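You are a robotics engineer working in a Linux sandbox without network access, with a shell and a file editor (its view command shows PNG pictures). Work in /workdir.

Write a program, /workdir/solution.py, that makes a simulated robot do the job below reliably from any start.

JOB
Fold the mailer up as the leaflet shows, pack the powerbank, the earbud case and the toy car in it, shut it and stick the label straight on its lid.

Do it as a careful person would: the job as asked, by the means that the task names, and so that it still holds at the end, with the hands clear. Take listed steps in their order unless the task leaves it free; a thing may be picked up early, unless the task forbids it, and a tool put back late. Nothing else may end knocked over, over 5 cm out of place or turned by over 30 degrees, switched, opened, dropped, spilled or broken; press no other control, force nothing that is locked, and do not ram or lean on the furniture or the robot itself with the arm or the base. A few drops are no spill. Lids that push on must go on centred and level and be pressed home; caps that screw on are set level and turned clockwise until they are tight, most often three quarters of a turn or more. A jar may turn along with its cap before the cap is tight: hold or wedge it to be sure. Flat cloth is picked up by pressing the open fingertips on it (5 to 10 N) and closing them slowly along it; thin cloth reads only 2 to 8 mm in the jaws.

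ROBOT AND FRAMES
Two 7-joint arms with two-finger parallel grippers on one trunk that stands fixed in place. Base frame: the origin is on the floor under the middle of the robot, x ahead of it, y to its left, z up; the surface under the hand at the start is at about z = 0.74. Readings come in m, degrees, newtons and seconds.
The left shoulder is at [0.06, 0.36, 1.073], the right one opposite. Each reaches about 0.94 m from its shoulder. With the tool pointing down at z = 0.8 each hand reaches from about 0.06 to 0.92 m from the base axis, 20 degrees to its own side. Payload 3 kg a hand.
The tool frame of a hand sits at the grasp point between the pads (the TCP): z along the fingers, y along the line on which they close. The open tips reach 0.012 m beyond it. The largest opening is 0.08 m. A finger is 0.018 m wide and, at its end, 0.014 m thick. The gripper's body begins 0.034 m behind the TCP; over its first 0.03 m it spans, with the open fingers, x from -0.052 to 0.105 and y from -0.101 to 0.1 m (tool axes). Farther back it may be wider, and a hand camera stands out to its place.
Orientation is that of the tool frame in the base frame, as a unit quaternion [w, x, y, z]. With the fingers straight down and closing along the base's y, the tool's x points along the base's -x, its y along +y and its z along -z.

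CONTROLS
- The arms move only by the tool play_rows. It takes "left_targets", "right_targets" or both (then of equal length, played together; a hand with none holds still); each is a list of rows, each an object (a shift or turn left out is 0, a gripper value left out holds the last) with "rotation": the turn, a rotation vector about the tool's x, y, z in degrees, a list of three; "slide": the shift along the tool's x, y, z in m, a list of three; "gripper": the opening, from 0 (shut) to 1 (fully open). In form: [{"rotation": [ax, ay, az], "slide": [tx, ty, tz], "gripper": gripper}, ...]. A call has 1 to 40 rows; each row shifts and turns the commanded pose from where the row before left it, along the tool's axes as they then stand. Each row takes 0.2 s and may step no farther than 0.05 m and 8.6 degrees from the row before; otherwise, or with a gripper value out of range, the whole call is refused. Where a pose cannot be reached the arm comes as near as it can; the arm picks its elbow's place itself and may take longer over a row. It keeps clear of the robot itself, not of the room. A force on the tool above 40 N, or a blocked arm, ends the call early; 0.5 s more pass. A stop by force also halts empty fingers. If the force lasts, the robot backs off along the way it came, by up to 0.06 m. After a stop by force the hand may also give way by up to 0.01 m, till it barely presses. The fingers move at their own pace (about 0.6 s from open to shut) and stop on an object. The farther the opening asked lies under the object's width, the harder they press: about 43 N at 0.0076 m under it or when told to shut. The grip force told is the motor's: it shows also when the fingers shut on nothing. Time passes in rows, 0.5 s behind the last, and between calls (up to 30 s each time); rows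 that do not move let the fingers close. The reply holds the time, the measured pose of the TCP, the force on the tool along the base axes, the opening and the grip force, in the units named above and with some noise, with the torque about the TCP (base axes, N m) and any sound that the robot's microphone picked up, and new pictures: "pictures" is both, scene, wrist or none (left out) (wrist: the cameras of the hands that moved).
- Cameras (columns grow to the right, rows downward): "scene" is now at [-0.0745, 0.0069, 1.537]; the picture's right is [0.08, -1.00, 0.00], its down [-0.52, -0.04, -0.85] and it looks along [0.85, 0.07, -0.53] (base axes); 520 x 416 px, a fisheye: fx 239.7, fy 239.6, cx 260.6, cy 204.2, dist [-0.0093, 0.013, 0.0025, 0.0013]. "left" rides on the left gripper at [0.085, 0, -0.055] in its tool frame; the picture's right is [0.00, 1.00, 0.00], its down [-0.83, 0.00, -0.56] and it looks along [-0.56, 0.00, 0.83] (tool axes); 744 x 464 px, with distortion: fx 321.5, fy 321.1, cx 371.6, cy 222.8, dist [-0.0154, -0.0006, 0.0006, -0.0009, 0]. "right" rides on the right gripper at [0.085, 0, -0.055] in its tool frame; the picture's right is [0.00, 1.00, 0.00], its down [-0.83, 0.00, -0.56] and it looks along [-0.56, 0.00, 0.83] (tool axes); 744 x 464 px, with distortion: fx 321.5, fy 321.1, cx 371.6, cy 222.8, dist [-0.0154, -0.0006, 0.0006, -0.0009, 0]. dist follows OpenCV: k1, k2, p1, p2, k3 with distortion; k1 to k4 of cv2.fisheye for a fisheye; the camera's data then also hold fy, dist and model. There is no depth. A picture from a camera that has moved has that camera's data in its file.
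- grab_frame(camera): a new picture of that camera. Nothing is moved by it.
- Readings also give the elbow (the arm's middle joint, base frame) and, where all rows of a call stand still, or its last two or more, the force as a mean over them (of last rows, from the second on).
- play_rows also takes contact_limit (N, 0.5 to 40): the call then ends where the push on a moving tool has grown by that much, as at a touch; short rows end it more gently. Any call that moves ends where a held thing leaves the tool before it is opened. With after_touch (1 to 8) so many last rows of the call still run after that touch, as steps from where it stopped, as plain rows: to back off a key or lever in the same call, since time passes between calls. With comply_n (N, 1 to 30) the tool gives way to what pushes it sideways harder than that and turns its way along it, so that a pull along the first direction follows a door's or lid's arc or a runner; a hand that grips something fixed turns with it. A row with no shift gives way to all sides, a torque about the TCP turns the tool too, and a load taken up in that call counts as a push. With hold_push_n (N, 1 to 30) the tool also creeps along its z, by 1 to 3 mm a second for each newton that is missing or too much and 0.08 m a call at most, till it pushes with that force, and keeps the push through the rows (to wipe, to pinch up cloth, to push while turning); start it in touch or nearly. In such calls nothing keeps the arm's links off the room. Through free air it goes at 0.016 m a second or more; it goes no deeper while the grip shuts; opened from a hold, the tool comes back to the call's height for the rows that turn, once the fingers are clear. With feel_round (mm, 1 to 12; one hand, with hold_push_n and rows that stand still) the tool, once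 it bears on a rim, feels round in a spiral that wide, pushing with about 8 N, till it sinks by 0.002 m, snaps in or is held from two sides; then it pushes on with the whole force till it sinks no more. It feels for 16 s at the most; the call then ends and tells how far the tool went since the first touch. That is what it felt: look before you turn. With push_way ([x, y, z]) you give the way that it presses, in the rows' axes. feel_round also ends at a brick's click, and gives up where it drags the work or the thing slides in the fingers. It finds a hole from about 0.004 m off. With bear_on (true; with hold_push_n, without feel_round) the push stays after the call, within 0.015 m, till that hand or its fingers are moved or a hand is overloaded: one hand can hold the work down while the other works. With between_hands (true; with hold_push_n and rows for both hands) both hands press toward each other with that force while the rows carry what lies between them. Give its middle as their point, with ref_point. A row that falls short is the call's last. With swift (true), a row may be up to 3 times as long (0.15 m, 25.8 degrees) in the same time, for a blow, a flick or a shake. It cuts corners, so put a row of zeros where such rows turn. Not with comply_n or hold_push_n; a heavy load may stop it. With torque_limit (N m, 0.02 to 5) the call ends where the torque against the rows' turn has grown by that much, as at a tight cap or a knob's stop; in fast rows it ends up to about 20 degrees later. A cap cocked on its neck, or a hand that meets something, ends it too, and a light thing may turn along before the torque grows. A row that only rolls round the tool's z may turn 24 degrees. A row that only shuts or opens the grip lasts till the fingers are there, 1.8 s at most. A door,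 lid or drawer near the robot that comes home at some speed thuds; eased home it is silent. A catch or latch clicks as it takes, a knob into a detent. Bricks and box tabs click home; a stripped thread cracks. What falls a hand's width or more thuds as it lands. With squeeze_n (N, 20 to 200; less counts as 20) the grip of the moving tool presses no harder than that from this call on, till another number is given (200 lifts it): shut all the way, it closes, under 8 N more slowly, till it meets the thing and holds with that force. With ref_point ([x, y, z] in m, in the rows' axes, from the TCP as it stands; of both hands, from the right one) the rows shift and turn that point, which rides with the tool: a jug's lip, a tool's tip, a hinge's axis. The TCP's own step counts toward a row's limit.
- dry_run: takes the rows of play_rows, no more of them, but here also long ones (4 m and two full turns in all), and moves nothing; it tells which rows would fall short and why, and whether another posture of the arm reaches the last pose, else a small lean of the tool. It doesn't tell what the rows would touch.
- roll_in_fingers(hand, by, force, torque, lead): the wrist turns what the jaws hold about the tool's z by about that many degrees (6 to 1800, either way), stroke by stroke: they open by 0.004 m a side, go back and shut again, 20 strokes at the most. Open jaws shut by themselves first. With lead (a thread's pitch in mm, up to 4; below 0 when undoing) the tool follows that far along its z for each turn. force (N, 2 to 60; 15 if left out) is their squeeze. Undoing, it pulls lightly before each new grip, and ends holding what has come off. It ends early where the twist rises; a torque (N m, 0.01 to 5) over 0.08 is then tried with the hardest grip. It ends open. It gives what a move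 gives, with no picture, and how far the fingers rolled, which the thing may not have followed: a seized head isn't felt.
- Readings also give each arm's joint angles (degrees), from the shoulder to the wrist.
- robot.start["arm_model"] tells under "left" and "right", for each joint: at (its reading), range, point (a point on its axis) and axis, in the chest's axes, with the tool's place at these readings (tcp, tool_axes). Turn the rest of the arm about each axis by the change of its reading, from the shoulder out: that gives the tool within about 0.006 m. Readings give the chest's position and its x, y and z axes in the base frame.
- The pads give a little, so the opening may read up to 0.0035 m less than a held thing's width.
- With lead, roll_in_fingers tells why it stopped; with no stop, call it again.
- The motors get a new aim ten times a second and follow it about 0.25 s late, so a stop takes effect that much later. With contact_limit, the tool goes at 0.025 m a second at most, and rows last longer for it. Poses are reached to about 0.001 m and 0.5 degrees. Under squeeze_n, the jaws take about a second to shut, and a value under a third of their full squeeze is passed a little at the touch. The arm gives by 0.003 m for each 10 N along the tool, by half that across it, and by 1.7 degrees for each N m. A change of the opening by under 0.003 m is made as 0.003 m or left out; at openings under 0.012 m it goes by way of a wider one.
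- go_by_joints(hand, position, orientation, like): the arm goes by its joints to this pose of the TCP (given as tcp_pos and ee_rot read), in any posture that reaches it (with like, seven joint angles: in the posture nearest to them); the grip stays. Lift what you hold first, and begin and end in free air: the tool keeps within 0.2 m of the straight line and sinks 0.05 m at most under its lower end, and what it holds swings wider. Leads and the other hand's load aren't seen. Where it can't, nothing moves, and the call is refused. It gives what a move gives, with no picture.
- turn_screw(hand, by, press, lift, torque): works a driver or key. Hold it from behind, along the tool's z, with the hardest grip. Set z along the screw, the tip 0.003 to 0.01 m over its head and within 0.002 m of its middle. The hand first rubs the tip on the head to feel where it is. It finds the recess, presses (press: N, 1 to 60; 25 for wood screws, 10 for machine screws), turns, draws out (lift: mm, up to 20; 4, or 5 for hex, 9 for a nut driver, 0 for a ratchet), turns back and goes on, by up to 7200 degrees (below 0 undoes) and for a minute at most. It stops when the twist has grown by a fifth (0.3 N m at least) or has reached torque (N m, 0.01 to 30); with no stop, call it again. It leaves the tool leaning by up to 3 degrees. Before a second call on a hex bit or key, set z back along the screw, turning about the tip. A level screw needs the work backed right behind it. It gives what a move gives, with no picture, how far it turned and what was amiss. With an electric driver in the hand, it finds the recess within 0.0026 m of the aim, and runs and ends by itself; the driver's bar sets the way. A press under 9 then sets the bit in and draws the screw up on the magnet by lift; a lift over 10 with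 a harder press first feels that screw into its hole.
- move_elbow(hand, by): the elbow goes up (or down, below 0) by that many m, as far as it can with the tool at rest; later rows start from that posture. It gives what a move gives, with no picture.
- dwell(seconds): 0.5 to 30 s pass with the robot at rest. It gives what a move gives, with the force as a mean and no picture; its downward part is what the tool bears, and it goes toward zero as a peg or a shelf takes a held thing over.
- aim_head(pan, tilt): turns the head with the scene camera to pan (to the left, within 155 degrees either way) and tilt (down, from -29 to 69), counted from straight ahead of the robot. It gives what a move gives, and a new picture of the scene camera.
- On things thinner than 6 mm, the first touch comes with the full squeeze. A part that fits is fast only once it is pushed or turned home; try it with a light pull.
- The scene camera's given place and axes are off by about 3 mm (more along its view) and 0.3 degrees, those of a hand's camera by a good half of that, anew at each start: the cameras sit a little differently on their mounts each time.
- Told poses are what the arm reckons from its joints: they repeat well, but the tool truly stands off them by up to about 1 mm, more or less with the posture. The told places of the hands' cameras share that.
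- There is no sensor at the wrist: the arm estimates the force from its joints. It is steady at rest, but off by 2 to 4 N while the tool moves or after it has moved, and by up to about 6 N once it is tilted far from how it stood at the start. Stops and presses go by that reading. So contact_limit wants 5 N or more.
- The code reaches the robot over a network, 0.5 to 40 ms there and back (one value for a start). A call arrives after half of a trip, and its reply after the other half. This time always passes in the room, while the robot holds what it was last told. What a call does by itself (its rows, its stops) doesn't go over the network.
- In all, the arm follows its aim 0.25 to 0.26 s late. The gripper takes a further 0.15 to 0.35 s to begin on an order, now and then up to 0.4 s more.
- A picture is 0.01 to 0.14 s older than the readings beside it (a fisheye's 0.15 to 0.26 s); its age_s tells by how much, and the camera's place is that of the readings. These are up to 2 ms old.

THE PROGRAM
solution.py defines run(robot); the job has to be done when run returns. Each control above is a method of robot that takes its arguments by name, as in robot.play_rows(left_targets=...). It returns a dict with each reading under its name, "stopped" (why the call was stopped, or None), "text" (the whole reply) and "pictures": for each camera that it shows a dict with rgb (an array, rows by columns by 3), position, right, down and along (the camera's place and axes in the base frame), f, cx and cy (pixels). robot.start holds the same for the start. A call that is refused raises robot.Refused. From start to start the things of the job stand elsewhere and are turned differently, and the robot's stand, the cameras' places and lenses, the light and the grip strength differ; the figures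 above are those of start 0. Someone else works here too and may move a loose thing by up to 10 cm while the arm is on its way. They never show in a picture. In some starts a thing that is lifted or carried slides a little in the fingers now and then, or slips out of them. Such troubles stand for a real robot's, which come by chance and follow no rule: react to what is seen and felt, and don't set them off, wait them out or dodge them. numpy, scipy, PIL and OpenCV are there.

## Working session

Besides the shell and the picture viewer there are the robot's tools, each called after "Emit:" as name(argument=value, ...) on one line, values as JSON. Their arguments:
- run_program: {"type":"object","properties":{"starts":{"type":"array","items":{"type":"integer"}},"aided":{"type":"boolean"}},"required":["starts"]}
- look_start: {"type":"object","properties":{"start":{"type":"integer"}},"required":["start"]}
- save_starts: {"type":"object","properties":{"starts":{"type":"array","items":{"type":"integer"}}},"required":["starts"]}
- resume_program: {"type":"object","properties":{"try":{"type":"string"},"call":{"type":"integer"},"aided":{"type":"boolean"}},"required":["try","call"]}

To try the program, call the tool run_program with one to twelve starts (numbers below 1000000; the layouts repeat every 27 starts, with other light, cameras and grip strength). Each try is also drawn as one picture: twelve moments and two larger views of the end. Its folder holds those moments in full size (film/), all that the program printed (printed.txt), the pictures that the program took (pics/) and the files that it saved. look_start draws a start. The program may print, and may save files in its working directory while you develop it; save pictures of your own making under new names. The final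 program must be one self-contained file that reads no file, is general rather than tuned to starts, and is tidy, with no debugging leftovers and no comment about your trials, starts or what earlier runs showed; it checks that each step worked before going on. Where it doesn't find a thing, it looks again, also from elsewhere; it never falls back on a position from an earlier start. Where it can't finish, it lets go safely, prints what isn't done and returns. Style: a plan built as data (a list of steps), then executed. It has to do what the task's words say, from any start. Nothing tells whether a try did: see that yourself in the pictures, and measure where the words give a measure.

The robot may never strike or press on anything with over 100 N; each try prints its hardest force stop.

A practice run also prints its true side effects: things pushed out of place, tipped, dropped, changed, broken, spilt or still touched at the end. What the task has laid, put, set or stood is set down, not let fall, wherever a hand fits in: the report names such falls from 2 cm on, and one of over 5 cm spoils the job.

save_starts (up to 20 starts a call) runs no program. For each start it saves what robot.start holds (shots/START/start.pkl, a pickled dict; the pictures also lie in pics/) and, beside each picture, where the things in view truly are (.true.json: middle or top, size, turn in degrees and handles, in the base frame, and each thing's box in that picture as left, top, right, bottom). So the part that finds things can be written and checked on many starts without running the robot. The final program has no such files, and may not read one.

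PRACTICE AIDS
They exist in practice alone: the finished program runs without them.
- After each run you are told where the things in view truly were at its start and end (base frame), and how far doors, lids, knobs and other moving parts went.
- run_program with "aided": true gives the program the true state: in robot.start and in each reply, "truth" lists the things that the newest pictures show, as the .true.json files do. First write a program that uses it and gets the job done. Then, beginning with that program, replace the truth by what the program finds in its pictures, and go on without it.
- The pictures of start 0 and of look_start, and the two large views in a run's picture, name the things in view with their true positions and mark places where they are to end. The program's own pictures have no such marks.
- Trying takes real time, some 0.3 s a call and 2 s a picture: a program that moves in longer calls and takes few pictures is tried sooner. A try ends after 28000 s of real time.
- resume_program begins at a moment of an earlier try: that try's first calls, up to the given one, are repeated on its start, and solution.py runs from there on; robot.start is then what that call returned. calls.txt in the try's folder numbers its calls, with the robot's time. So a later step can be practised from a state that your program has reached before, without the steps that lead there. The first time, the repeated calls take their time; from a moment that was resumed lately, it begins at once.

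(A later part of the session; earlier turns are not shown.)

```bash
cd /workdir && ./logs 70 170
```

```text
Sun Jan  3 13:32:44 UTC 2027
#### 073_start1024
== pack the powerbank call 261 t531
  ! 272 play_rows ['heard: thud']
dropped at 165 -15
    powerbank (array([-163.5,  -17.8,   10. ]), -170.0, 0) belief [-406.7   -0.3    0. ] call 274
in box None
    powerbank (array([-163.5,  -17.8,   10. ]), -170.0, 0) belief [-406.7   -0.3    0. ] call 277
slide [517.3  72.4 740. ]
    seen (512.8 72.2 -90.4) BW=89 RBE=83 LBE=85 FW=94 RFE=87 LFE=88 ROW=88 RWT=63 RIW=99 LOW=89 LWT=66 LIW=99 q0.83
      err -0.2 -0.8 -0.4 FW+5 RWT-18 LWT-21 LIW+6
carried True
    powerbank (array([44.3, -3.5, 13. ]), 180.0, 0) belief [-245.4   -9.2    0. ] call 306
in box [42.8 -3.8  0. ]
    powerbank (array([44.3, -3.5, 13. ]), 180.0, 0) belief [-245.4   -9.2    0. ] call 309
    seen (512.8 71.8 -90.3) BW=89 RBE=83 LBE=85 FW=94 RFE=86 LFE=88 ROW=88 RWT=62 RIW=99 LOW=89 LWT=65 LIW=99 q0.86
      err -0.2 -1.2 -0.3 FW+5 RFE-3 RWT-18 LWT-22
== pack the earbud case call 312 t599
dropped at 100 -15
    earbud case (array([-52. , -27.1,  14. ]), -3.0, 180) belief [-434.5  138.4    0. ] call 325
in box [-50.4 -24.8   0. ]
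    earbud case (array([-52. , -27.1,  14. ]), -3.0, 180) belief [-434.5  138.4    0. ] call 328
drag [ 50.4 -24.8   0. ] [-46.4  25.8   0. ]
  ! 331 play_rows ["stopped in row 23 (left hand): the force on the tool changed by as much as was asked; the commanded pose now lies on the row's line, as far along as t
in box [-5.6 -3.1  0. ]
    earbud case (array([-6.2, -0.8, 14. ]), -3.0, 180) belief [-50.4 -24.8   0. ] call 337
    seen (513.0 71.7 -90.3) BW=89 RBE=84 LBE=84 FW=94 RFE=88 LFE=87 ROW=89 RWT=63 RIW=99 LOW=89 LWT=64 LIW=99 q0.87
      err -0.0 -1.3 -0.3 FW+5 LFE-3 RWT-18 LWT-23 LIW+6
== pack the toy car call 341 t639
dropped at 10 -15
    toy car (array([ -2.2, -11. ,  38. ]), 23.0, 0) belief [-486.9 -142.5    0. ] call 354
in box [-1.3 -5.7  0. ]
    toy car (array([ -2.2, -11. ,  38. ]), 23.0, 0) belief [-486.9 -142.5    0. ] call 357
drag [ 1.3 -5.7  0. ] [46.7  6.7  0. ]
  ! 360 play_rows ["stopped in row 7 (left hand): the force on the tool changed by as much as was asked; the commanded pose now lies on the row's line, as far along as th
in box [-50.6   1.    0. ]
    toy car (array([-48.3,  -5.2,  38. ]), 23.0, 0) belief [-1.3 -5.7  0. ] call 366
    seen (513.1 71.3 -90.3) BW=89 RBE=83 LBE=84 FW=94 RFE=87 LFE=87 ROW=89 RWT=62 RIW=99 LOW=89 LWT=63 LIW=99 q0.86
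      err 0.1 -1.7 -0.3 FW+5 RWT-18 LWT-23
END
```

```bash
cd /workdir && ./build vision=1 truth=0 && cp -r src src_bak_074
```

```text
(no output)
```

Emit:
run_program(starts=[2014,2020,2022,2007,2011,1999,2001,2003,2005,2017,2019,2024], aided=true)

```text
start 2014: the program ran to its end; ended at 912 s after 448 calls; force stops 0; side effects: none; picture: runs/074_start2014/film.png
truly, at the start (base frame, m): mailer middle [0.605, 0.038, 0.741], turned 176.0 degrees; powerbank middle [0.61, 0.286, 0.75], turned 92.0 degrees; mailer inside top [0.605, 0.034, 0.743], turned 176.0 degrees; earbud case middle [0.542, 0.381, 0.751], turned -152.0 degrees; toy car middle [0.741, 0.271, 0.752], turned -144.0 degrees; label middle [0.571, -0.41, 0.815], turned -90.0 degrees; mailer tuck flap middle [0.586, -0.226, 0.741], turned to -0.0 degrees (shut 90.0, open 0.0); mailer lid middle [0.592, -0.141, 0.741], turned to -0.0 degrees (shut 90.0, open 0.0); mailer front wall middle [0.611, 0.128, 0.741], turned to 0.0 degrees (shut 90.0, open 0.0); mailer right lid wing middle [0.477, -0.134, 0.741], turned to 0.0 degrees (shut 90.0, open 0.0); mailer right front ear middle [0.485, 0.136, 0.741], turned to -0.0 degrees (shut 90.0, open 0.0); mailer back wall middle [0.599, -0.053, 0.741], turned to -0.0 degrees (shut 90.0, open 0.0); mailer left front ear middle [0.737, 0.118, 0.741], turned to -0.0 degrees (shut 90.0, open 0.0); mailer right back ear middle [0.473, -0.042, 0.741], turned to 0.0 degrees (shut 90.0, open 0.0); mailer left lid wing middle [0.707, -0.15, 0.741], turned to 0.0 degrees (shut 90.0, open 0.0); label feeder middle [0.611, -0.41, 0.777], turned -90.0 degrees
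truly, at the end (base frame, m): label middle [0.528, 0.019, 0.804], turned -89.0 degrees; mailer right wall top middle [0.53, -0.08, 0.805], turned to 79.8 degrees (shut 90.0, open 0.0); mailer left wall top middle [0.526, 0.12, 0.805], turned to 81.3 degrees (shut 90.0, open 0.0); mailer right outer wall middle [0.53, -0.084, 0.773], turned to 89.6 degrees (shut 90.0, open 0.0); mailer left outer wall middle [0.526, 0.123, 0.773], turned to 89.6 degrees (shut 90.0, open 0.0); mailer left lid wing middle [0.527, 0.112, 0.779], turned to 89.0 degrees (shut 90.0, open 0.0); mailer right inner wall middle [0.53, -0.077, 0.775], turned to 99.5 degrees (shut 90.0, open 0.0); mailer left inner wall middle [0.526, 0.116, 0.775], turned to 98.0 degrees (shut 90.0, open 0.0); mailer lid middle [0.529, 0.02, 0.802], turned to 91.5 degrees (shut 90.0, open 0.0); mailer front wall middle [0.469, 0.019, 0.773], turned to 89.4 degrees (shut 90.0, open 0.0); mailer tuck flap middle [0.472, 0.019, 0.772], turned to 88.1 degrees (shut 90.0, open 0.0); mailer back wall middle [0.587, 0.021, 0.773], turned to 90.8 degrees (shut 90.0, open 0.0); label feeder middle [0.611, -0.41, 0.777], turned -90.0 degrees
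truly, parts that move: mailer tuck flap turns from 90 (shut) to 0 (open) degrees: -0 at the start, -0 to 112.2 on the way, 88.1 at the end; mailer lid turns from 90 (shut) to 0 (open) degrees: -0 at the start, -0.7 to 91.5 on the way, 91.5 at the end; mailer front wall turns from 90 (shut) to 0 (open) degrees: 0 at the start, -0.1 to 137.8 on the way, 89.4 at the end; mailer right lid wing turns from 90 (shut) to 0 (open) degrees: 0 at the start, 0 to 101 on the way, 89.1 at the end; mailer right front ear turns from 90 (shut) to 0 (open) degrees: -0 at the start, -2.9 to 172 on the way, 89.5 at the end; mailer back wall turns from 90 (shut) to 0 (open) degrees: -0 at the start, -0 to 91.2 on the way, 90.8 at the end; mailer left front ear turns from 90 (shut) to 0 (open) degrees: -0 at the start, -2.9 to 172 on the way, 89.5 at the end; mailer right back ear turns from 90 (shut) to 0 (open) degrees: 0 at the start, -3.9 to 172 on the way, 89.5 at the end

start 2020: the program ran to its end; ended at 932 s after 458 calls; force stops 0; side effects: none; picture: runs/074_start2020/film.png
truly, at the start (base frame, m): mailer middle [0.574, -0.141, 0.741], turned -164.0 degrees; powerbank middle [0.397, 0.311, 0.75], turned -108.0 degrees; mailer inside top [0.575, -0.145, 0.743], turned -164.0 degrees; earbud case middle [0.495, 0.086, 0.751], turned 82.0 degrees; toy car middle [0.715, 0.08, 0.752], turned -25.0 degrees; label middle [0.428, -0.459, 0.815], turned -127.0 degrees; mailer right lid wing middle [0.511, -0.346, 0.741], turned to 0.0 degrees (shut 90.0, open 0.0); mailer right back ear middle [0.476, -0.261, 0.741], turned to 0.0 degrees (shut 90.0, open 0.0); label feeder middle [0.46, -0.483, 0.777], turned -127.0 degrees; mailer lid middle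 [0.622, -0.314, 0.741], turned to -0.0 degrees (shut 90.0, open 0.0); mailer right outer wall middle [0.444, -0.177, 0.741], turned to -0.0 degrees (shut 90.0, open 0.0); mailer back wall middle [0.598, -0.229, 0.741], turned to -0.0 degrees (shut 90.0, open 0.0); mailer right wall top middle [0.411, -0.187, 0.741], turned to 0.0 degrees (shut 90.0, open 0.0); mailer right inner wall middle [0.378, -0.196, 0.741], turned to 0.0 degrees (shut 90.0, open 0.0); mailer left front ear middle [0.672, -0.022, 0.741], turned to -0.0 degrees (shut 90.0, open 0.0); mailer tuck flap middle [0.645, -0.396, 0.741], turned to -0.0 degrees (shut 90.0, open 0.0)
truly, at the end (base frame, m): label middle [0.53, 0.021, 0.804], turned -90.0 degrees; mailer left wall top middle [0.528, 0.122, 0.805], turned to 81.9 degrees (shut 90.0, open 0.0); mailer right wall top middle [0.531, -0.079, 0.805], turned to 80.7 degrees (shut 90.0, open 0.0); mailer left outer wall middle [0.528, 0.125, 0.773], turned to 89.6 degrees (shut 90.0, open 0.0); mailer right outer wall middle [0.531, -0.082, 0.773], turned to 89.6 degrees (shut 90.0, open 0.0); mailer left lid wing middle [0.529, 0.114, 0.779], turned to 89.0 degrees (shut 90.0, open 0.0); mailer left inner wall middle [0.528, 0.118, 0.774], turned to 97.4 degrees (shut 90.0, open 0.0); mailer right inner wall middle [0.531, -0.075, 0.775], turned to 98.5 degrees (shut 90.0, open 0.0); mailer lid middle [0.53, 0.022, 0.802], turned to 91.5 degrees (shut 90.0, open 0.0); mailer front wall middle [0.47, 0.021, 0.773], turned to 89.4 degrees (shut 90.0, open 0.0); mailer tuck flap middle [0.473, 0.021, 0.772], turned to 88.1 degrees (shut 90.0, open 0.0); mailer back wall middle [0.588, 0.022, 0.773], turned to 90.8 degrees (shut 90.0, open 0.0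); label feeder middle [0.46, -0.483, 0.777], turned -127.0 degrees
truly, parts that move: mailer right lid wing turns from 90 (shut) to 0 (open) degrees: 0 at the start, 0 to 104.2 on the way, 89.1 at the end; mailer right back ear turns from 90 (shut) to 0 (open) degrees: 0 at the start, -3.7 to 171.4 on the way, 89.5 at the end; mailer lid turns from 90 (shut) to 0 (open) degrees: -0 at the start, -0.6 to 91.5 on the way, 91.5 at the end; mailer right outer wall turns from 90 (shut) to 0 (open) degrees: -0 at the start, -0 to 90.4 on the way, 89.6 at the end; mailer back wall turns from 90 (shut) to 0 (open) degrees: -0 at the start, -0 to 91.2 on the way, 90.8 at the end; mailer right wall top turns from 90 (shut) to 0 (open) degrees: 0 at the start, -0.2 to 94.5 on the way, 80.7 at the end; mailer right inner wall turns from 90 (shut) to 0 (open) degrees: 0 at the start, 0 to 113.2 on the way, 98.5 at the end; mailer left front ear turns from 90 (shut) to 0 (open) degrees: -0 at the start, -3 to 172 on the way, 89.5 at the end

start 2022: the program ran to its end; ended at 991 s after 498 calls; force stops 0; side effects: none; picture: runs/074_start2022/film.png
truly, at the start (base frame, m): mailer middle [0.599, -0.005, 0.741], turned 129.0 degrees; powerbank middle [0.618, 0.283, 0.75], turned -26.0 degrees; mailer inside top [0.596, -0.007, 0.743], turned 129.0 degrees; earbud case middle [0.42, 0.232, 0.751], turned 158.0 degrees; toy car middle [0.499, 0.404, 0.752], turned -122.0 degrees; label middle [0.523, -0.315, 0.815], turned -99.0 degrees; mailer left back ear middle [0.609, -0.159, 0.741], turned to 0.0 degrees (shut 90.0, open 0.0); mailer left outer wall middle [0.684, -0.109, 0.741], turned to -0.0 degrees (shut 90.0, open 0.0); mailer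 left wall top middle [0.706, -0.136, 0.741], turned to 0.0 degrees (shut 90.0, open 0.0); mailer left inner wall middle [0.727, -0.163, 0.741], turned to 0.0 degrees (shut 90.0, open 0.0); mailer right front ear middle [0.588, 0.15, 0.741], turned to -0.0 degrees (shut 90.0, open 0.0); mailer back wall middle [0.528, -0.062, 0.741], turned to -0.0 degrees (shut 90.0, open 0.0); mailer left lid wing middle [0.531, -0.208, 0.741], turned to 0.0 degrees (shut 90.0, open 0.0); mailer left front ear middle [0.747, -0.046, 0.741], turned to -0.0 degrees (shut 90.0, open 0.0); mailer right inner wall middle [0.47, 0.154, 0.741], turned to 0.0 degrees (shut 90.0, open 0.0); label feeder middle [0.563, -0.321, 0.777], turned -99.0 degrees
truly, at the end (base frame, m): label middle [0.528, 0.103, 0.804], turned -91.0 degrees; mailer left wall top middle [0.527, 0.204, 0.805], turned to 87.6 degrees (shut 90.0, open 0.0); mailer right wall top middle [0.525, 0.004, 0.804], turned to 93.8 degrees (shut 90.0, open 0.0); mailer left outer wall middle [0.527, 0.208, 0.773], turned to 89.6 degrees (shut 90.0, open 0.0); mailer left lid wing middle [0.528, 0.197, 0.779], turned to 89.0 degrees (shut 90.0, open 0.0); mailer left inner wall middle [0.527, 0.201, 0.774], turned to 91.8 degrees (shut 90.0, open 0.0); mailer right outer wall middle [0.525, 0.001, 0.773], turned to 89.6 degrees (shut 90.0, open 0.0); mailer right lid wing middle [0.526, 0.012, 0.779], turned to 89.0 degrees (shut 90.0, open 0.0); mailer right inner wall middle [0.525, 0.008, 0.773], turned to 85.6 degrees (shut 90.0, open 0.0); mailer lid middle [0.527, 0.104, 0.802], turned to 91.5 degrees (shut 90.0, open 0.0); label feeder middle [0.563, -0.321, 0.777], turned -99.0 degrees; mailer front wall middle [0.467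, 0.105, 0.773], turned to 89.4 degrees (shut 90.0, open 0.0); mailer tuck flap middle [0.47, 0.105, 0.772], turned to 88.1 degrees (shut 90.0, open 0.0); mailer back wall middle [0.585, 0.104, 0.773], turned to 90.8 degrees (shut 90.0, open 0.0)
truly, parts that move: mailer left back ear turns from 90 (shut) to 0 (open) degrees: 0 at the start, -1.2 to 172 on the way, 89.5 at the end; mailer left outer wall turns from 90 (shut) to 0 (open) degrees: -0 at the start, -0 to 90.4 on the way, 89.6 at the end; mailer left wall top turns from 90 (shut) to 0 (open) degrees: 0 at the start, -0.2 to 98.5 on the way, 87.6 at the end; mailer left inner wall turns from 90 (shut) to 0 (open) degrees: 0 at the start, 0 to 108.7 on the way, 91.8 at the end; mailer right front ear turns from 90 (shut) to 0 (open) degrees: -0 at the start, -3.9 to 172 on the way, 89.5 at the end; mailer back wall turns from 90 (shut) to 0 (open) degrees: -0 at the start, -0 to 91.2 on the way, 90.8 at the end; mailer left lid wing turns from 90 (shut) to 0 (open) degrees: 0 at the start, 0 to 100.8 on the way, 89 at the end; mailer left front ear turns from 90 (shut) to 0 (open) degrees: -0 at the start, -3.9 to 172 on the way, 89.5 at the end

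start 2007: the program ran to its end; ended at 846 s after 406 calls; force stops 0; side effects: none; picture: runs/074_start2007/film.png
truly, at the start (base frame, m): mailer middle [0.609, 0.039, 0.741], turned 22.0 degrees; powerbank middle [0.587, 0.467, 0.75], turned 35.0 degrees; mailer inside top [0.607, 0.042, 0.743], turned 22.0 degrees; earbud case middle [0.777, 0.246, 0.751], turned 129.0 degrees; toy car middle [0.695, 0.341, 0.752], turned 115.0 degrees; label middle [0.794, -0.343, 0.815], turned -72.0 degrees; mailer left front ear middle [0.524, -0.091, 0.741], turned to -0.0 degrees (shut 90.0, open 0.0); mailer tuck flap middle [0.511, 0.285, 0.741], turned to -0.0 degrees (shut 90.0, open 0.0); mailer left outer wall middle [0.483, -0.011, 0.741], turned to -0.0 degrees (shut 90.0, open 0.0); mailer left wall top middle [0.451, -0.024, 0.741], turned to -0.0 degrees (shut 90.0, open 0.0); mailer left inner wall middle [0.419, -0.037, 0.741], turned to -0.0 degrees (shut 90.0, open 0.0); mailer front wall middle [0.642, -0.045, 0.741], turned to 0.0 degrees (shut 90.0, open 0.0); mailer lid middle [0.543, 0.205, 0.741], turned to -0.0 degrees (shut 90.0, open 0.0); mailer right lid wing middle [0.65, 0.249, 0.741], turned to 0.0 degrees (shut 90.0, open 0.0); mailer left back ear middle [0.458, 0.075, 0.741], turned to 0.0 degrees (shut 90.0, open 0.0); mailer left lid wing middle [0.435, 0.164, 0.741], turned to 0.0 degrees (shut 90.0, open 0.0)
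truly, at the end (base frame, m): label middle [0.794, -0.343, 0.815], turned -72.0 degrees; mailer left wall top middle [0.523, 0.118, 0.805], turned to 84.5 degrees (shut 90.0, open 0.0); mailer right wall top middle [0.53, -0.082, 0.805], turned to 81.0 degrees (shut 90.0, open 0.0); mailer left outer wall middle [0.523, 0.121, 0.773], turned to 89.6 degrees (shut 90.0, open 0.0); mailer right outer wall middle [0.531, -0.086, 0.773], turned to 89.6 degrees (shut 90.0, open 0.0); mailer left lid wing middle [0.523, 0.11, 0.779], turned to 89.0 degrees (shut 90.0, open 0.0); mailer right lid wing middle [0.531, -0.075, 0.779], turned to 89.0 degrees (shut 90.0, open 0.0); mailer left inner wall middle [0.523, 0.114, 0.774], turned to 94.9 degrees (shut 90.0, open 0.0); mailer right inner wall middle [0.53, -0.079, 0.775], turned to 98.2 degrees (shut 90.0, open 0.0); mailer lid middle [0.527, 0.018, 0.802], turned to 90.8 degrees (shut 90.0, open 0.0); mailer front wall middle [0.467, 0.015, 0.773], turned to 89.2 degrees (shut 90.0, open 0.0); mailer tuck flap middle [0.47, 0.016, 0.772], turned to 88.8 degrees (shut 90.0, open 0.0); mailer back wall middle [0.585, 0.02, 0.773], turned to 91.2 degrees (shut 90.0, open 0.0); label feeder middle [0.832, -0.331, 0.777], turned -72.0 degrees
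truly, parts that move: mailer left front ear turns from 90 (shut) to 0 (open) degrees: -0 at the start, -3.4 to 172 on the way, 89.5 at the end; mailer tuck flap turns from 90 (shut) to 0 (open) degrees: -0 at the start, -0 to 109.5 on the way, 88.8 at the end; mailer left outer wall turns from 90 (shut) to 0 (open) degrees: -0 at the start, -0 to 90.4 on the way, 89.6 at the end; mailer left wall top turns from 90 (shut) to 0 (open) degrees: -0 at the start, -0.2 to 98.1 on the way, 84.5 at the end; mailer left inner wall turns from 90 (shut) to 0 (open) degrees: -0 at the start, -0 to 106 on the way, 94.9 at the end; mailer front wall turns from 90 (shut) to 0 (open) degrees: 0 at the start, -0.6 to 138.2 on the way, 89.2 at the end; mailer lid turns from 90 (shut) to 0 (open) degrees: -0 at the start, -0.6 to 90.8 on the way, 90.8 at the end; mailer right lid wing turns from 90 (shut) to 0 (open) degrees: 0 at the start, 0 to 100.7 on the way, 89 at the end
Gave up (a pose is out of reach). Not done: peel the label off; lay the label on the lid; press the label on

start 2011: the program ran to its end; ended at 871 s after 434 calls; force stops 0; side effects: none; picture: runs/074_start2011/film.png
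truly, at the start (base frame, m): mailer middle [0.369, -0.09, 0.741], turned -94.0 degrees; powerbank middle [0.446, 0.317, 0.75], turned 5.0 degrees; mailer inside top [0.373, -0.091, 0.743], turned -94.0 degrees; earbud case middle [0.542, 0.144, 0.751], turned 127.0 degrees; toy car middle [0.335, 0.209, 0.752], turned -81.0 degrees; label middle [0.612, -0.365, 0.815], turned -122.0 degrees; mailer right lid wing middle [0.539, -0.219, 0.741], turned to 0.0 degrees (shut 90.0, open 0.0); mailer right back ear middle [0.448, -0.223, 0.741], turned to 0.0 degrees (shut 90.0, open 0.0); label feeder middle [0.646, -0.386, 0.777], turned -122.0 degrees; mailer left inner wall middle [0.384, 0.113, 0.741], turned to 0.0 degrees (shut 90.0, open 0.0); mailer left lid wing middle [0.557, 0.011, 0.741], turned to 0.0 degrees (shut 90.0, open 0.0); mailer right wall top middle [0.356, -0.26, 0.741], turned to 0.0 degrees (shut 90.0, open 0.0); mailer left back ear middle [0.467, 0.029, 0.741], turned to 0.0 degrees (shut 90.0, open 0.0); mailer right inner wall middle [0.353, -0.294, 0.741], turned to 0.0 degrees (shut 90.0, open 0.0); mailer right outer wall middle [0.358, -0.225, 0.741], turned to -0.0 degrees (shut 90.0, open 0.0); mailer lid middle [0.548, -0.104, 0.741], turned to -0.0 degrees (shut 90.0, open 0.0)
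truly, at the end (base frame, m): label middle [0.527, 0.019, 0.804], turned -90.0 degrees; mailer left wall top middle [0.525, 0.121, 0.805], turned to 87.8 degrees (shut 90.0, open 0.0); mailer right wall top middle [0.528, -0.08, 0.805], turned to 79.9 degrees (shut 90.0, open 0.0); mailer left outer wall middle [0.525, 0.124, 0.773], turned to 89.6 degrees (shut 90.0, open 0.0); mailer right outer wall middle [0.528, -0.083, 0.773], turned to 89.6 degrees (shut 90.0, open 0.0); mailer left lid wing middle [0.526, 0.113, 0.779], turned to 89.0 degrees (shut 90.0, open 0.0); mailer left inner wall middle [0.525, 0.117, 0.774], turned to 91.5 degrees (shut 90.0, open 0.0); mailer right inner wall middle [0.528, -0.076, 0.775], turned to 99.4 degrees (shut 90.0, open 0.0); mailer lid middle [0.527, 0.02, 0.802], turned to 91.5 degrees (shut 90.0, open 0.0); mailer front wall middle [0.467, 0.019, 0.773], turned to 89.4 degrees (shut 90.0, open 0.0); mailer tuck flap middle [0.47, 0.019, 0.772], turned to 88.1 degrees (shut 90.0, open 0.0); mailer back wall middle [0.585, 0.021, 0.773], turned to 90.8 degrees (shut 90.0, open 0.0); label feeder middle [0.646, -0.386, 0.777], turned -122.0 degrees; leaflet middle [0.898, -0.128, 0.873], turned -96.0 degrees
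truly, parts that move: mailer right lid wing turns from 90 (shut) to 0 (open) degrees: 0 at the start, 0 to 101.6 on the way, 89.1 at the end; mailer right back ear turns from 90 (shut) to 0 (open) degrees: 0 at the start, -4 to 172 on the way, 89.5 at the end; mailer left inner wall turns from 90 (shut) to 0 (open) degrees: 0 at the start, 0 to 105 on the way, 91.5 at the end; mailer left lid wing turns from 90 (shut) to 0 (open) degrees: 0 at the start, 0 to 102.2 on the way, 89 at the end; mailer right wall top turns from 90 (shut) to 0 (open) degrees: 0 at the start, -0.2 to 88.7 on the way, 79.9 at the end; mailer left back ear turns from 90 (shut) to 0 (open) degrees: 0 at the start, -1.2 to 172 on the way, 89.5 at the end; mailer right inner wall turns from 90 (shut) to 0 (open) degrees: 0 at the start, 0 to 111.1 on the way, 99.4 at the end; mailer right outer wall turns from 90 (shut) to 0 (open) degrees: -0 at the start, -0 to 90.8 on the way, 89.6 at the end

start 1999: the program ran to its end; ended at 849 s after 427 calls; force stops 0; side effects: none; picture: runs/074_start1999/film.png
truly, at the start (base frame, m): mailer middle [0.504, 0.02, 0.741], turned -100.0 degrees; powerbank middle [0.705, 0.308, 0.75], turned 150.0 degrees; mailer inside top [0.508, 0.019, 0.743], turned -100.0 degrees; earbud case middle [0.401, 0.384, 0.751], turned 15.0 degrees; toy car middle [0.436, 0.502, 0.752], turned -36.0 degrees; label middle [0.468, -0.353, 0.815], turned -94.0 degrees; mailer left inner wall middle [0.539, 0.221, 0.741], turned to 0.0 degrees (shut 90.0, open 0.0); mailer left wall top middle [0.533, 0.187, 0.741], turned to 0.0 degrees (shut 90.0, open 0.0); mailer right lid wing middle [0.662, -0.125, 0.741], turned to 0.0 degrees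 (shut 90.0, open 0.0); mailer right back ear middle [0.571, -0.12, 0.741], turned to 0.0 degrees (shut 90.0, open 0.0); mailer left outer wall middle [0.528, 0.153, 0.741], turned to -0.0 degrees (shut 90.0, open 0.0); mailer left front ear middle [0.438, 0.159, 0.741], turned to -0.0 degrees (shut 90.0, open 0.0); mailer lid middle [0.681, -0.011, 0.741], turned to -0.0 degrees (shut 90.0, open 0.0); mailer left back ear middle [0.614, 0.129, 0.741], turned to 0.0 degrees (shut 90.0, open 0.0); mailer tuck flap middle [0.765, -0.026, 0.741], turned to -0.0 degrees (shut 90.0, open 0.0); mailer back wall middle [0.594, 0.004, 0.741], turned to -0.0 degrees (shut 90.0, open 0.0)
truly, at the end (base frame, m): label middle [0.522, 0.094, 0.804], turned -88.0 degrees; mailer left wall top middle [0.517, 0.196, 0.805], turned to 83.8 degrees (shut 90.0, open 0.0); mailer right wall top middle [0.525, -0.005, 0.805], turned to 80.8 degrees (shut 90.0, open 0.0); mailer left outer wall middle [0.517, 0.199, 0.773], turned to 89.6 degrees (shut 90.0, open 0.0); mailer right outer wall middle [0.525, -0.008, 0.773], turned to 89.6 degrees (shut 90.0, open 0.0); mailer left lid wing middle [0.518, 0.188, 0.779], turned to 89.0 degrees (shut 90.0, open 0.0); mailer right lid wing middle [0.526, 0.003, 0.779], turned to 89.1 degrees (shut 90.0, open 0.0); mailer left inner wall middle [0.517, 0.192, 0.774], turned to 95.5 degrees (shut 90.0, open 0.0); mailer right inner wall middle [0.525, -0.001, 0.775], turned to 98.5 degrees (shut 90.0, open 0.0); mailer lid middle [0.522, 0.096, 0.802], turned to 91.5 degrees (shut 90.0, open 0.0); mailer front wall middle [0.462, 0.093, 0.773], turned to 89.4 degrees (shut 90.0, open 0.0); mailer tuck flap middle [0.465, 0.093, 0.772], turned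 to 88.1 degrees (shut 90.0, open 0.0); label feeder middle [0.507, -0.355, 0.777], turned -94.0 degrees; mailer back wall middle [0.58, 0.098, 0.773], turned to 90.8 degrees (shut 90.0, open 0.0)
truly, parts that move: mailer left inner wall turns from 90 (shut) to 0 (open) degrees: 0 at the start, 0 to 108.3 on the way, 95.5 at the end; mailer left wall top turns from 90 (shut) to 0 (open) degrees: 0 at the start, -0.2 to 98.1 on the way, 83.8 at the end; mailer right lid wing turns from 90 (shut) to 0 (open) degrees: 0 at the start, 0 to 101.6 on the way, 89.1 at the end; mailer right back ear turns from 90 (shut) to 0 (open) degrees: 0 at the start, -3.8 to 171.3 on the way, 89.5 at the end; mailer left outer wall turns from 90 (shut) to 0 (open) degrees: -0 at the start, -0 to 90.4 on the way, 89.6 at the end; mailer left front ear turns from 90 (shut) to 0 (open) degrees: -0 at the start, -2.9 to 172 on the way, 89.5 at the end; mailer lid turns from 90 (shut) to 0 (open) degrees: -0 at the start, -0.5 to 91.5 on the way, 91.5 at the end; mailer left back ear turns from 90 (shut) to 0 (open) degrees: 0 at the start, -1.1 to 172 on the way, 89.5 at the end

start 2001: the program ran to its end; ended at 873 s after 434 calls; force stops 0; side effects: none; picture: runs/074_start2001/film.png
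truly, at the start (base frame, m): mailer middle [0.621, -0.031, 0.741], turned -46.0 degrees; powerbank middle [0.613, 0.23, 0.75], turned 44.0 degrees; mailer inside top [0.624, -0.029, 0.743], turned -46.0 degrees; earbud case middle [0.485, 0.273, 0.751], turned -154.0 degrees; toy car middle [0.556, 0.36, 0.752], turned -48.0 degrees; label middle [0.624, -0.397, 0.815], turned -60.0 degrees; mailer right front ear middle [0.644, -0.184, 0.741], turned to -0.0 degrees (shut 90.0, open 0.0); mailer front wall middle [0.556, -0.094, 0.741], turned to 0.0 degrees (shut 90.0, open 0.0); mailer right outer wall middle [0.714, -0.129, 0.741], turned to -0.0 degrees (shut 90.0, open 0.0); label feeder middle [0.658, -0.377, 0.777], turned -60.0 degrees; mailer right wall top middle [0.738, -0.154, 0.741], turned to 0.0 degrees (shut 90.0, open 0.0); mailer left lid wing middle [0.671, 0.176, 0.741], turned to 0.0 degrees (shut 90.0, open 0.0); mailer right inner wall middle [0.762, -0.179, 0.741], turned to 0.0 degrees (shut 90.0, open 0.0); mailer left back ear middle [0.598, 0.121, 0.741], turned to 0.0 degrees (shut 90.0, open 0.0); mailer left front ear middle [0.469, -0.002, 0.741], turned to -0.0 degrees (shut 90.0, open 0.0); mailer right back ear middle [0.772, -0.061, 0.741], turned to 0.0 degrees (shut 90.0, open 0.0)
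truly, at the end (base frame, m): label middle [0.526, 0.018, 0.804], turned -89.0 degrees; mailer left wall top middle [0.523, 0.119, 0.805], turned to 88.0 degrees (shut 90.0, open 0.0); mailer right wall top middle [0.526, -0.081, 0.805], turned to 80.2 degrees (shut 90.0, open 0.0); mailer left outer wall middle [0.523, 0.123, 0.773], turned to 89.6 degrees (shut 90.0, open 0.0); mailer left lid wing middle [0.524, 0.111, 0.779], turned to 89.0 degrees (shut 90.0, open 0.0); mailer right outer wall middle [0.527, -0.084, 0.773], turned to 89.6 degrees (shut 90.0, open 0.0); mailer left inner wall middle [0.523, 0.115, 0.774], turned to 91.3 degrees (shut 90.0, open 0.0); mailer right lid wing middle [0.527, -0.073, 0.779], turned to 89.1 degrees (shut 90.0, open 0.0); mailer right inner wall middle [0.526, -0.077, 0.775], turned to 99.0 degrees (shut 90.0, open 0.0); mailer lid middle [0.525, 0.019, 0.802], turned to 91.5 degrees (shut 90.0, open 0.0); mailer front wall middle [0.465, 0.018, 0.773], turned to 89.4 degrees (shut 90.0, open 0.0); mailer tuck flap middle [0.469, 0.018, 0.772], turned to 88.1 degrees (shut 90.0, open 0.0); mailer back wall middle [0.583, 0.02, 0.773], turned to 90.8 degrees (shut 90.0, open 0.0); label feeder middle [0.658, -0.377, 0.777], turned -60.0 degrees
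truly, parts that move: mailer right front ear turns from 90 (shut) to 0 (open) degrees: -0 at the start, -3.3 to 172 on the way, 89.5 at the end; mailer front wall turns from 90 (shut) to 0 (open) degrees: 0 at the start, -0.1 to 138.3 on the way, 89.4 at the end; mailer right outer wall turns from 90 (shut) to 0 (open) degrees: -0 at the start, -0 to 90.4 on the way, 89.6 at the end; mailer right wall top turns from 90 (shut) to 0 (open) degrees: 0 at the start, -0.2 to 89.5 on the way, 80.2 at the end; mailer left lid wing turns from 90 (shut) to 0 (open) degrees: 0 at the start, 0 to 100.8 on the way, 89 at the end; mailer right inner wall turns from 90 (shut) to 0 (open) degrees: 0 at the start, 0 to 109.9 on the way, 99 at the end; mailer left back ear turns from 90 (shut) to 0 (open) degrees: 0 at the start, -1.2 to 172 on the way, 89.5 at the end; mailer left front ear turns from 90 (shut) to 0 (open) degrees: -0 at the start, -3.4 to 172 on the way, 89.5 at the end

start 2003: the program ran to its end; ended at 907 s after 448 calls; force stops 0; side effects: none; picture: runs/074_start2003/film.png
truly, at the start (base frame, m): mailer middle [0.626, -0.144, 0.741], turned 2.0 degrees; powerbank middle [0.525, 0.354, 0.75], turned -167.0 degrees; mailer inside top [0.626, -0.14, 0.743], turned 2.0 degrees; earbud case middle [0.466, 0.149, 0.751], turned 104.0 degrees; toy car middle [0.702, 0.3, 0.752], turned -39.0 degrees; label middle [0.717, -0.372, 0.815], turned -118.0 degrees; mailer left front ear middle [0.503, -0.238, 0.741], turned to -0.0 degrees (shut 90.0, open 0.0); mailer front wall middle [0.629, -0.234, 0.741], turned to 0.0 degrees (shut 90.0, open 0.0); mailer left outer wall middle [0.491, -0.149, 0.741], turned to -0.0 degrees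 (shut 90.0, open 0.0); mailer left wall top middle [0.456, -0.151, 0.741], turned to 0.0 degrees (shut 90.0, open 0.0); mailer left inner wall middle [0.422, -0.152, 0.741], turned to 0.0 degrees (shut 90.0, open 0.0); mailer left back ear middle [0.496, -0.06, 0.741], turned to 0.0 degrees (shut 90.0, open 0.0); mailer tuck flap middle [0.616, 0.12, 0.741], turned to -0.0 degrees (shut 90.0, open 0.0); mailer back wall middle [0.622, -0.054, 0.741], turned to -0.0 degrees (shut 90.0, open 0.0); mailer right front ear middle [0.755, -0.228, 0.741], turned to -0.0 degrees (shut 90.0, open 0.0); label feeder middle [0.753, -0.39, 0.777], turned -118.0 degrees
truly, at the end (base frame, m): label middle [0.531, 0.018, 0.804], turned -88.0 degrees; mailer right wall top middle [0.533, -0.081, 0.805], turned to 82.2 degrees (shut 90.0, open 0.0); mailer left wall top middle [0.526, 0.119, 0.805], turned to 88.3 degrees (shut 90.0, open 0.0); mailer right outer wall middle [0.533, -0.085, 0.773], turned to 89.6 degrees (shut 90.0, open 0.0); mailer left outer wall middle [0.526, 0.122, 0.773], turned to 89.6 degrees (shut 90.0, open 0.0); mailer right lid wing middle [0.534, -0.074, 0.779], turned to 89.1 degrees (shut 90.0, open 0.0); mailer right inner wall middle [0.533, -0.078, 0.774], turned to 97.1 degrees (shut 90.0, open 0.0); mailer left lid wing middle [0.527, 0.111, 0.779], turned to 89.0 degrees (shut 90.0, open 0.0); mailer left inner wall middle [0.526, 0.115, 0.774], turned to 91.1 degrees (shut 90.0, open 0.0); mailer lid middle [0.53, 0.019, 0.802], turned to 91.5 degrees (shut 90.0, open 0.0); mailer front wall middle [0.47, 0.017, 0.773], turned to 89.4 degrees (shut 90.0, open 0.0); mailer tuck flap middle [0.473, 0.017, 0.772], turned to 88.1 degrees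 (shut 90.0, open 0.0); mailer back wall middle [0.588, 0.021, 0.773], turned to 90.8 degrees (shut 90.0, open 0.0); label feeder middle [0.754, -0.39, 0.777], turned -118.0 degrees
truly, parts that move: mailer left front ear turns from 90 (shut) to 0 (open) degrees: -0 at the start, -4.5 to 172 on the way, 89.5 at the end; mailer front wall turns from 90 (shut) to 0 (open) degrees: 0 at the start, -1.1 to 139.1 on the way, 89.4 at the end; mailer left outer wall turns from 90 (shut) to 0 (open) degrees: -0 at the start, -0 to 90.4 on the way, 89.6 at the end; mailer left wall top turns from 90 (shut) to 0 (open) degrees: 0 at the start, -0.2 to 98.2 on the way, 88.3 at the end; mailer left inner wall turns from 90 (shut) to 0 (open) degrees: 0 at the start, 0 to 108 on the way, 91.1 at the end; mailer left back ear turns from 90 (shut) to 0 (open) degrees: 0 at the start, -1.5 to 172 on the way, 89.5 at the end; mailer tuck flap turns from 90 (shut) to 0 (open) degrees: -0 at the start, -0 to 112.6 on the way, 88.1 at the end; mailer back wall turns from 90 (shut) to 0 (open) degrees: -0 at the start, -0 to 91.2 on the way, 90.8 at the end

start 2005: the program ran to its end; ended at 688 s after 351 calls; force stops 1, the hardest at 47 N; side effects: left bank on the floor; picture: runs/074_start2005/film.png
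truly, at the start (base frame, m): mailer middle [0.67, -0.081, 0.741], turned 112.0 degrees; powerbank middle [0.511, 0.078, 0.75], turned -90.0 degrees; mailer inside top [0.666, -0.083, 0.743], turned 112.0 degrees; earbud case middle [0.702, 0.206, 0.751], turned 154.0 degrees; toy car middle [0.67, 0.305, 0.752], turned -178.0 degrees; label middle [0.68, -0.468, 0.815], turned -95.0 degrees; mailer left back ear middle [0.635, -0.232, 0.741], turned to 0.0 degrees (shut 90.0, open 0.0); mailer left lid wing middle [0.547, -0.256, 0.741], turned to 0.0 degrees (shut 90.0, open 0.0); mailer left outer wall middle [0.721, -0.206, 0.741], turned to -0.0 degrees (shut 90.0, open 0.0); mailer left wall top middle [0.734, -0.239, 0.741], turned to 0.0 degrees (shut 90.0, open 0.0); mailer back wall middle [0.586, -0.115, 0.741], turned to -0.0 degrees (shut 90.0, open 0.0); mailer lid middle [0.504, -0.149, 0.741], turned to -0.0 degrees (shut 90.0, open 0.0); mailer left inner wall middle [0.747, -0.27, 0.741], turned to 0.0 degrees (shut 90.0, open 0.0); mailer right inner wall middle [0.593, 0.108, 0.741], turned to 0.0 degrees (shut 90.0, open 0.0); mailer tuck flap middle [0.425, -0.181, 0.741], turned to -0.0 degrees (shut 90.0, open 0.0); mailer right wall top middle [0.606, 0.076, 0.741], turned to 0.0 degrees (shut 90.0, open 0.0)
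truly, at the end (base frame, m): mailer middle [0.476, 0.297, 0.741], turned -87.0 degrees; powerbank middle [0.335, 0.116, 0.01], turned 9.0 degrees; mailer inside top [0.48, 0.297, 0.743], turned -87.0 degrees; earbud case middle [0.788, 0.315, 0.751], turned 180.0 degrees; toy car middle [0.693, 0.347, 0.752], turned 179.0 degrees; label middle [0.68, -0.468, 0.815], turned -95.0 degrees; mailer left lid wing middle [0.523, 0.414, 0.862], turned to 0.4 degrees (shut 90.0, open 0.0); mailer right lid wing middle [0.533, 0.184, 0.862], turned to 1.0 degrees (shut 90.0, open 0.0); mailer tuck flap middle [0.513, 0.298, 0.945], turned to 12.4 degrees (shut 90.0, open 0.0); mailer right wall top middle [0.48, 0.196, 0.805], turned to 81.3 degrees (shut 90.0, open 0.0); mailer left wall top middle [0.471, 0.397, 0.805], turned to 83.4 degrees (shut 90.0, open 0.0); mailer right outer wall middle [0.48, 0.193, 0.773], turned to 89.6 degrees (shut 90.0, open 0.0); mailer right inner wall middle [0.48, 0.2, 0.775], turned to 98.0 degrees (shut 90.0, open 0.0); mailer right front ear middle [0.447, 0.195, 0.772], turned to 89.5 degrees (shut 90.0, open 0.0); mailer left outer wall middle [0.471, 0.4, 0.773], turned to 89.6 degrees (shut 90.0, open 0.0); mailer left inner wall middle [0.471, 0.393, 0.774], turned to 95.9 degrees (shut 90.0, open 0.0)
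truly, parts that move: mailer left back ear turns from 90 (shut) to 0 (open) degrees: 0 at the start, -1.2 to 171.8 on the way, 89.5 at the end; mailer left lid wing turns from 90 (shut) to 0 (open) degrees: 0 at the start, 0 to 0.4 on the way, 0.4 at the end; mailer left outer wall turns from 90 (shut) to 0 (open) degrees: -0 at the start, -0 to 90.4 on the way, 89.6 at the end; mailer left wall top turns from 90 (shut) to 0 (open) degrees: 0 at the start, -0.2 to 98.2 on the way, 83.4 at the end; mailer back wall turns from 90 (shut) to 0 (open) degrees: -0 at the start, -0 to 90 on the way, 90 at the end; mailer lid turns from 90 (shut) to 0 (open) degrees: -0 at the start, -0.3 to 13 on the way, 6.3 at the end; mailer left inner wall turns from 90 (shut) to 0 (open) degrees: 0 at the start, 0 to 108.7 on the way, 95.9 at the end; mailer right inner wall turns from 90 (shut) to 0 (open) degrees: 0 at the start, 0 to 109.8 on the way, 98 at the end
Gave up (stopped in row 12 (left hand): the force on the tool passed its limit at 47 N (the readings are from after the stop); the commanded pose is now the measured one). Not done: pack the powerbank; pack the earbud case; pack the toy car; crease the tuck flap; crease the right wing; crease the left wing; tuck the wings in; shut the lid; peel the label off; lay the label on the lid; press the label on

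start 2017: the program ran to its end; ended at 846 s after 422 calls; force stops 0; side effects: none; picture: runs/074_start2017/film.png
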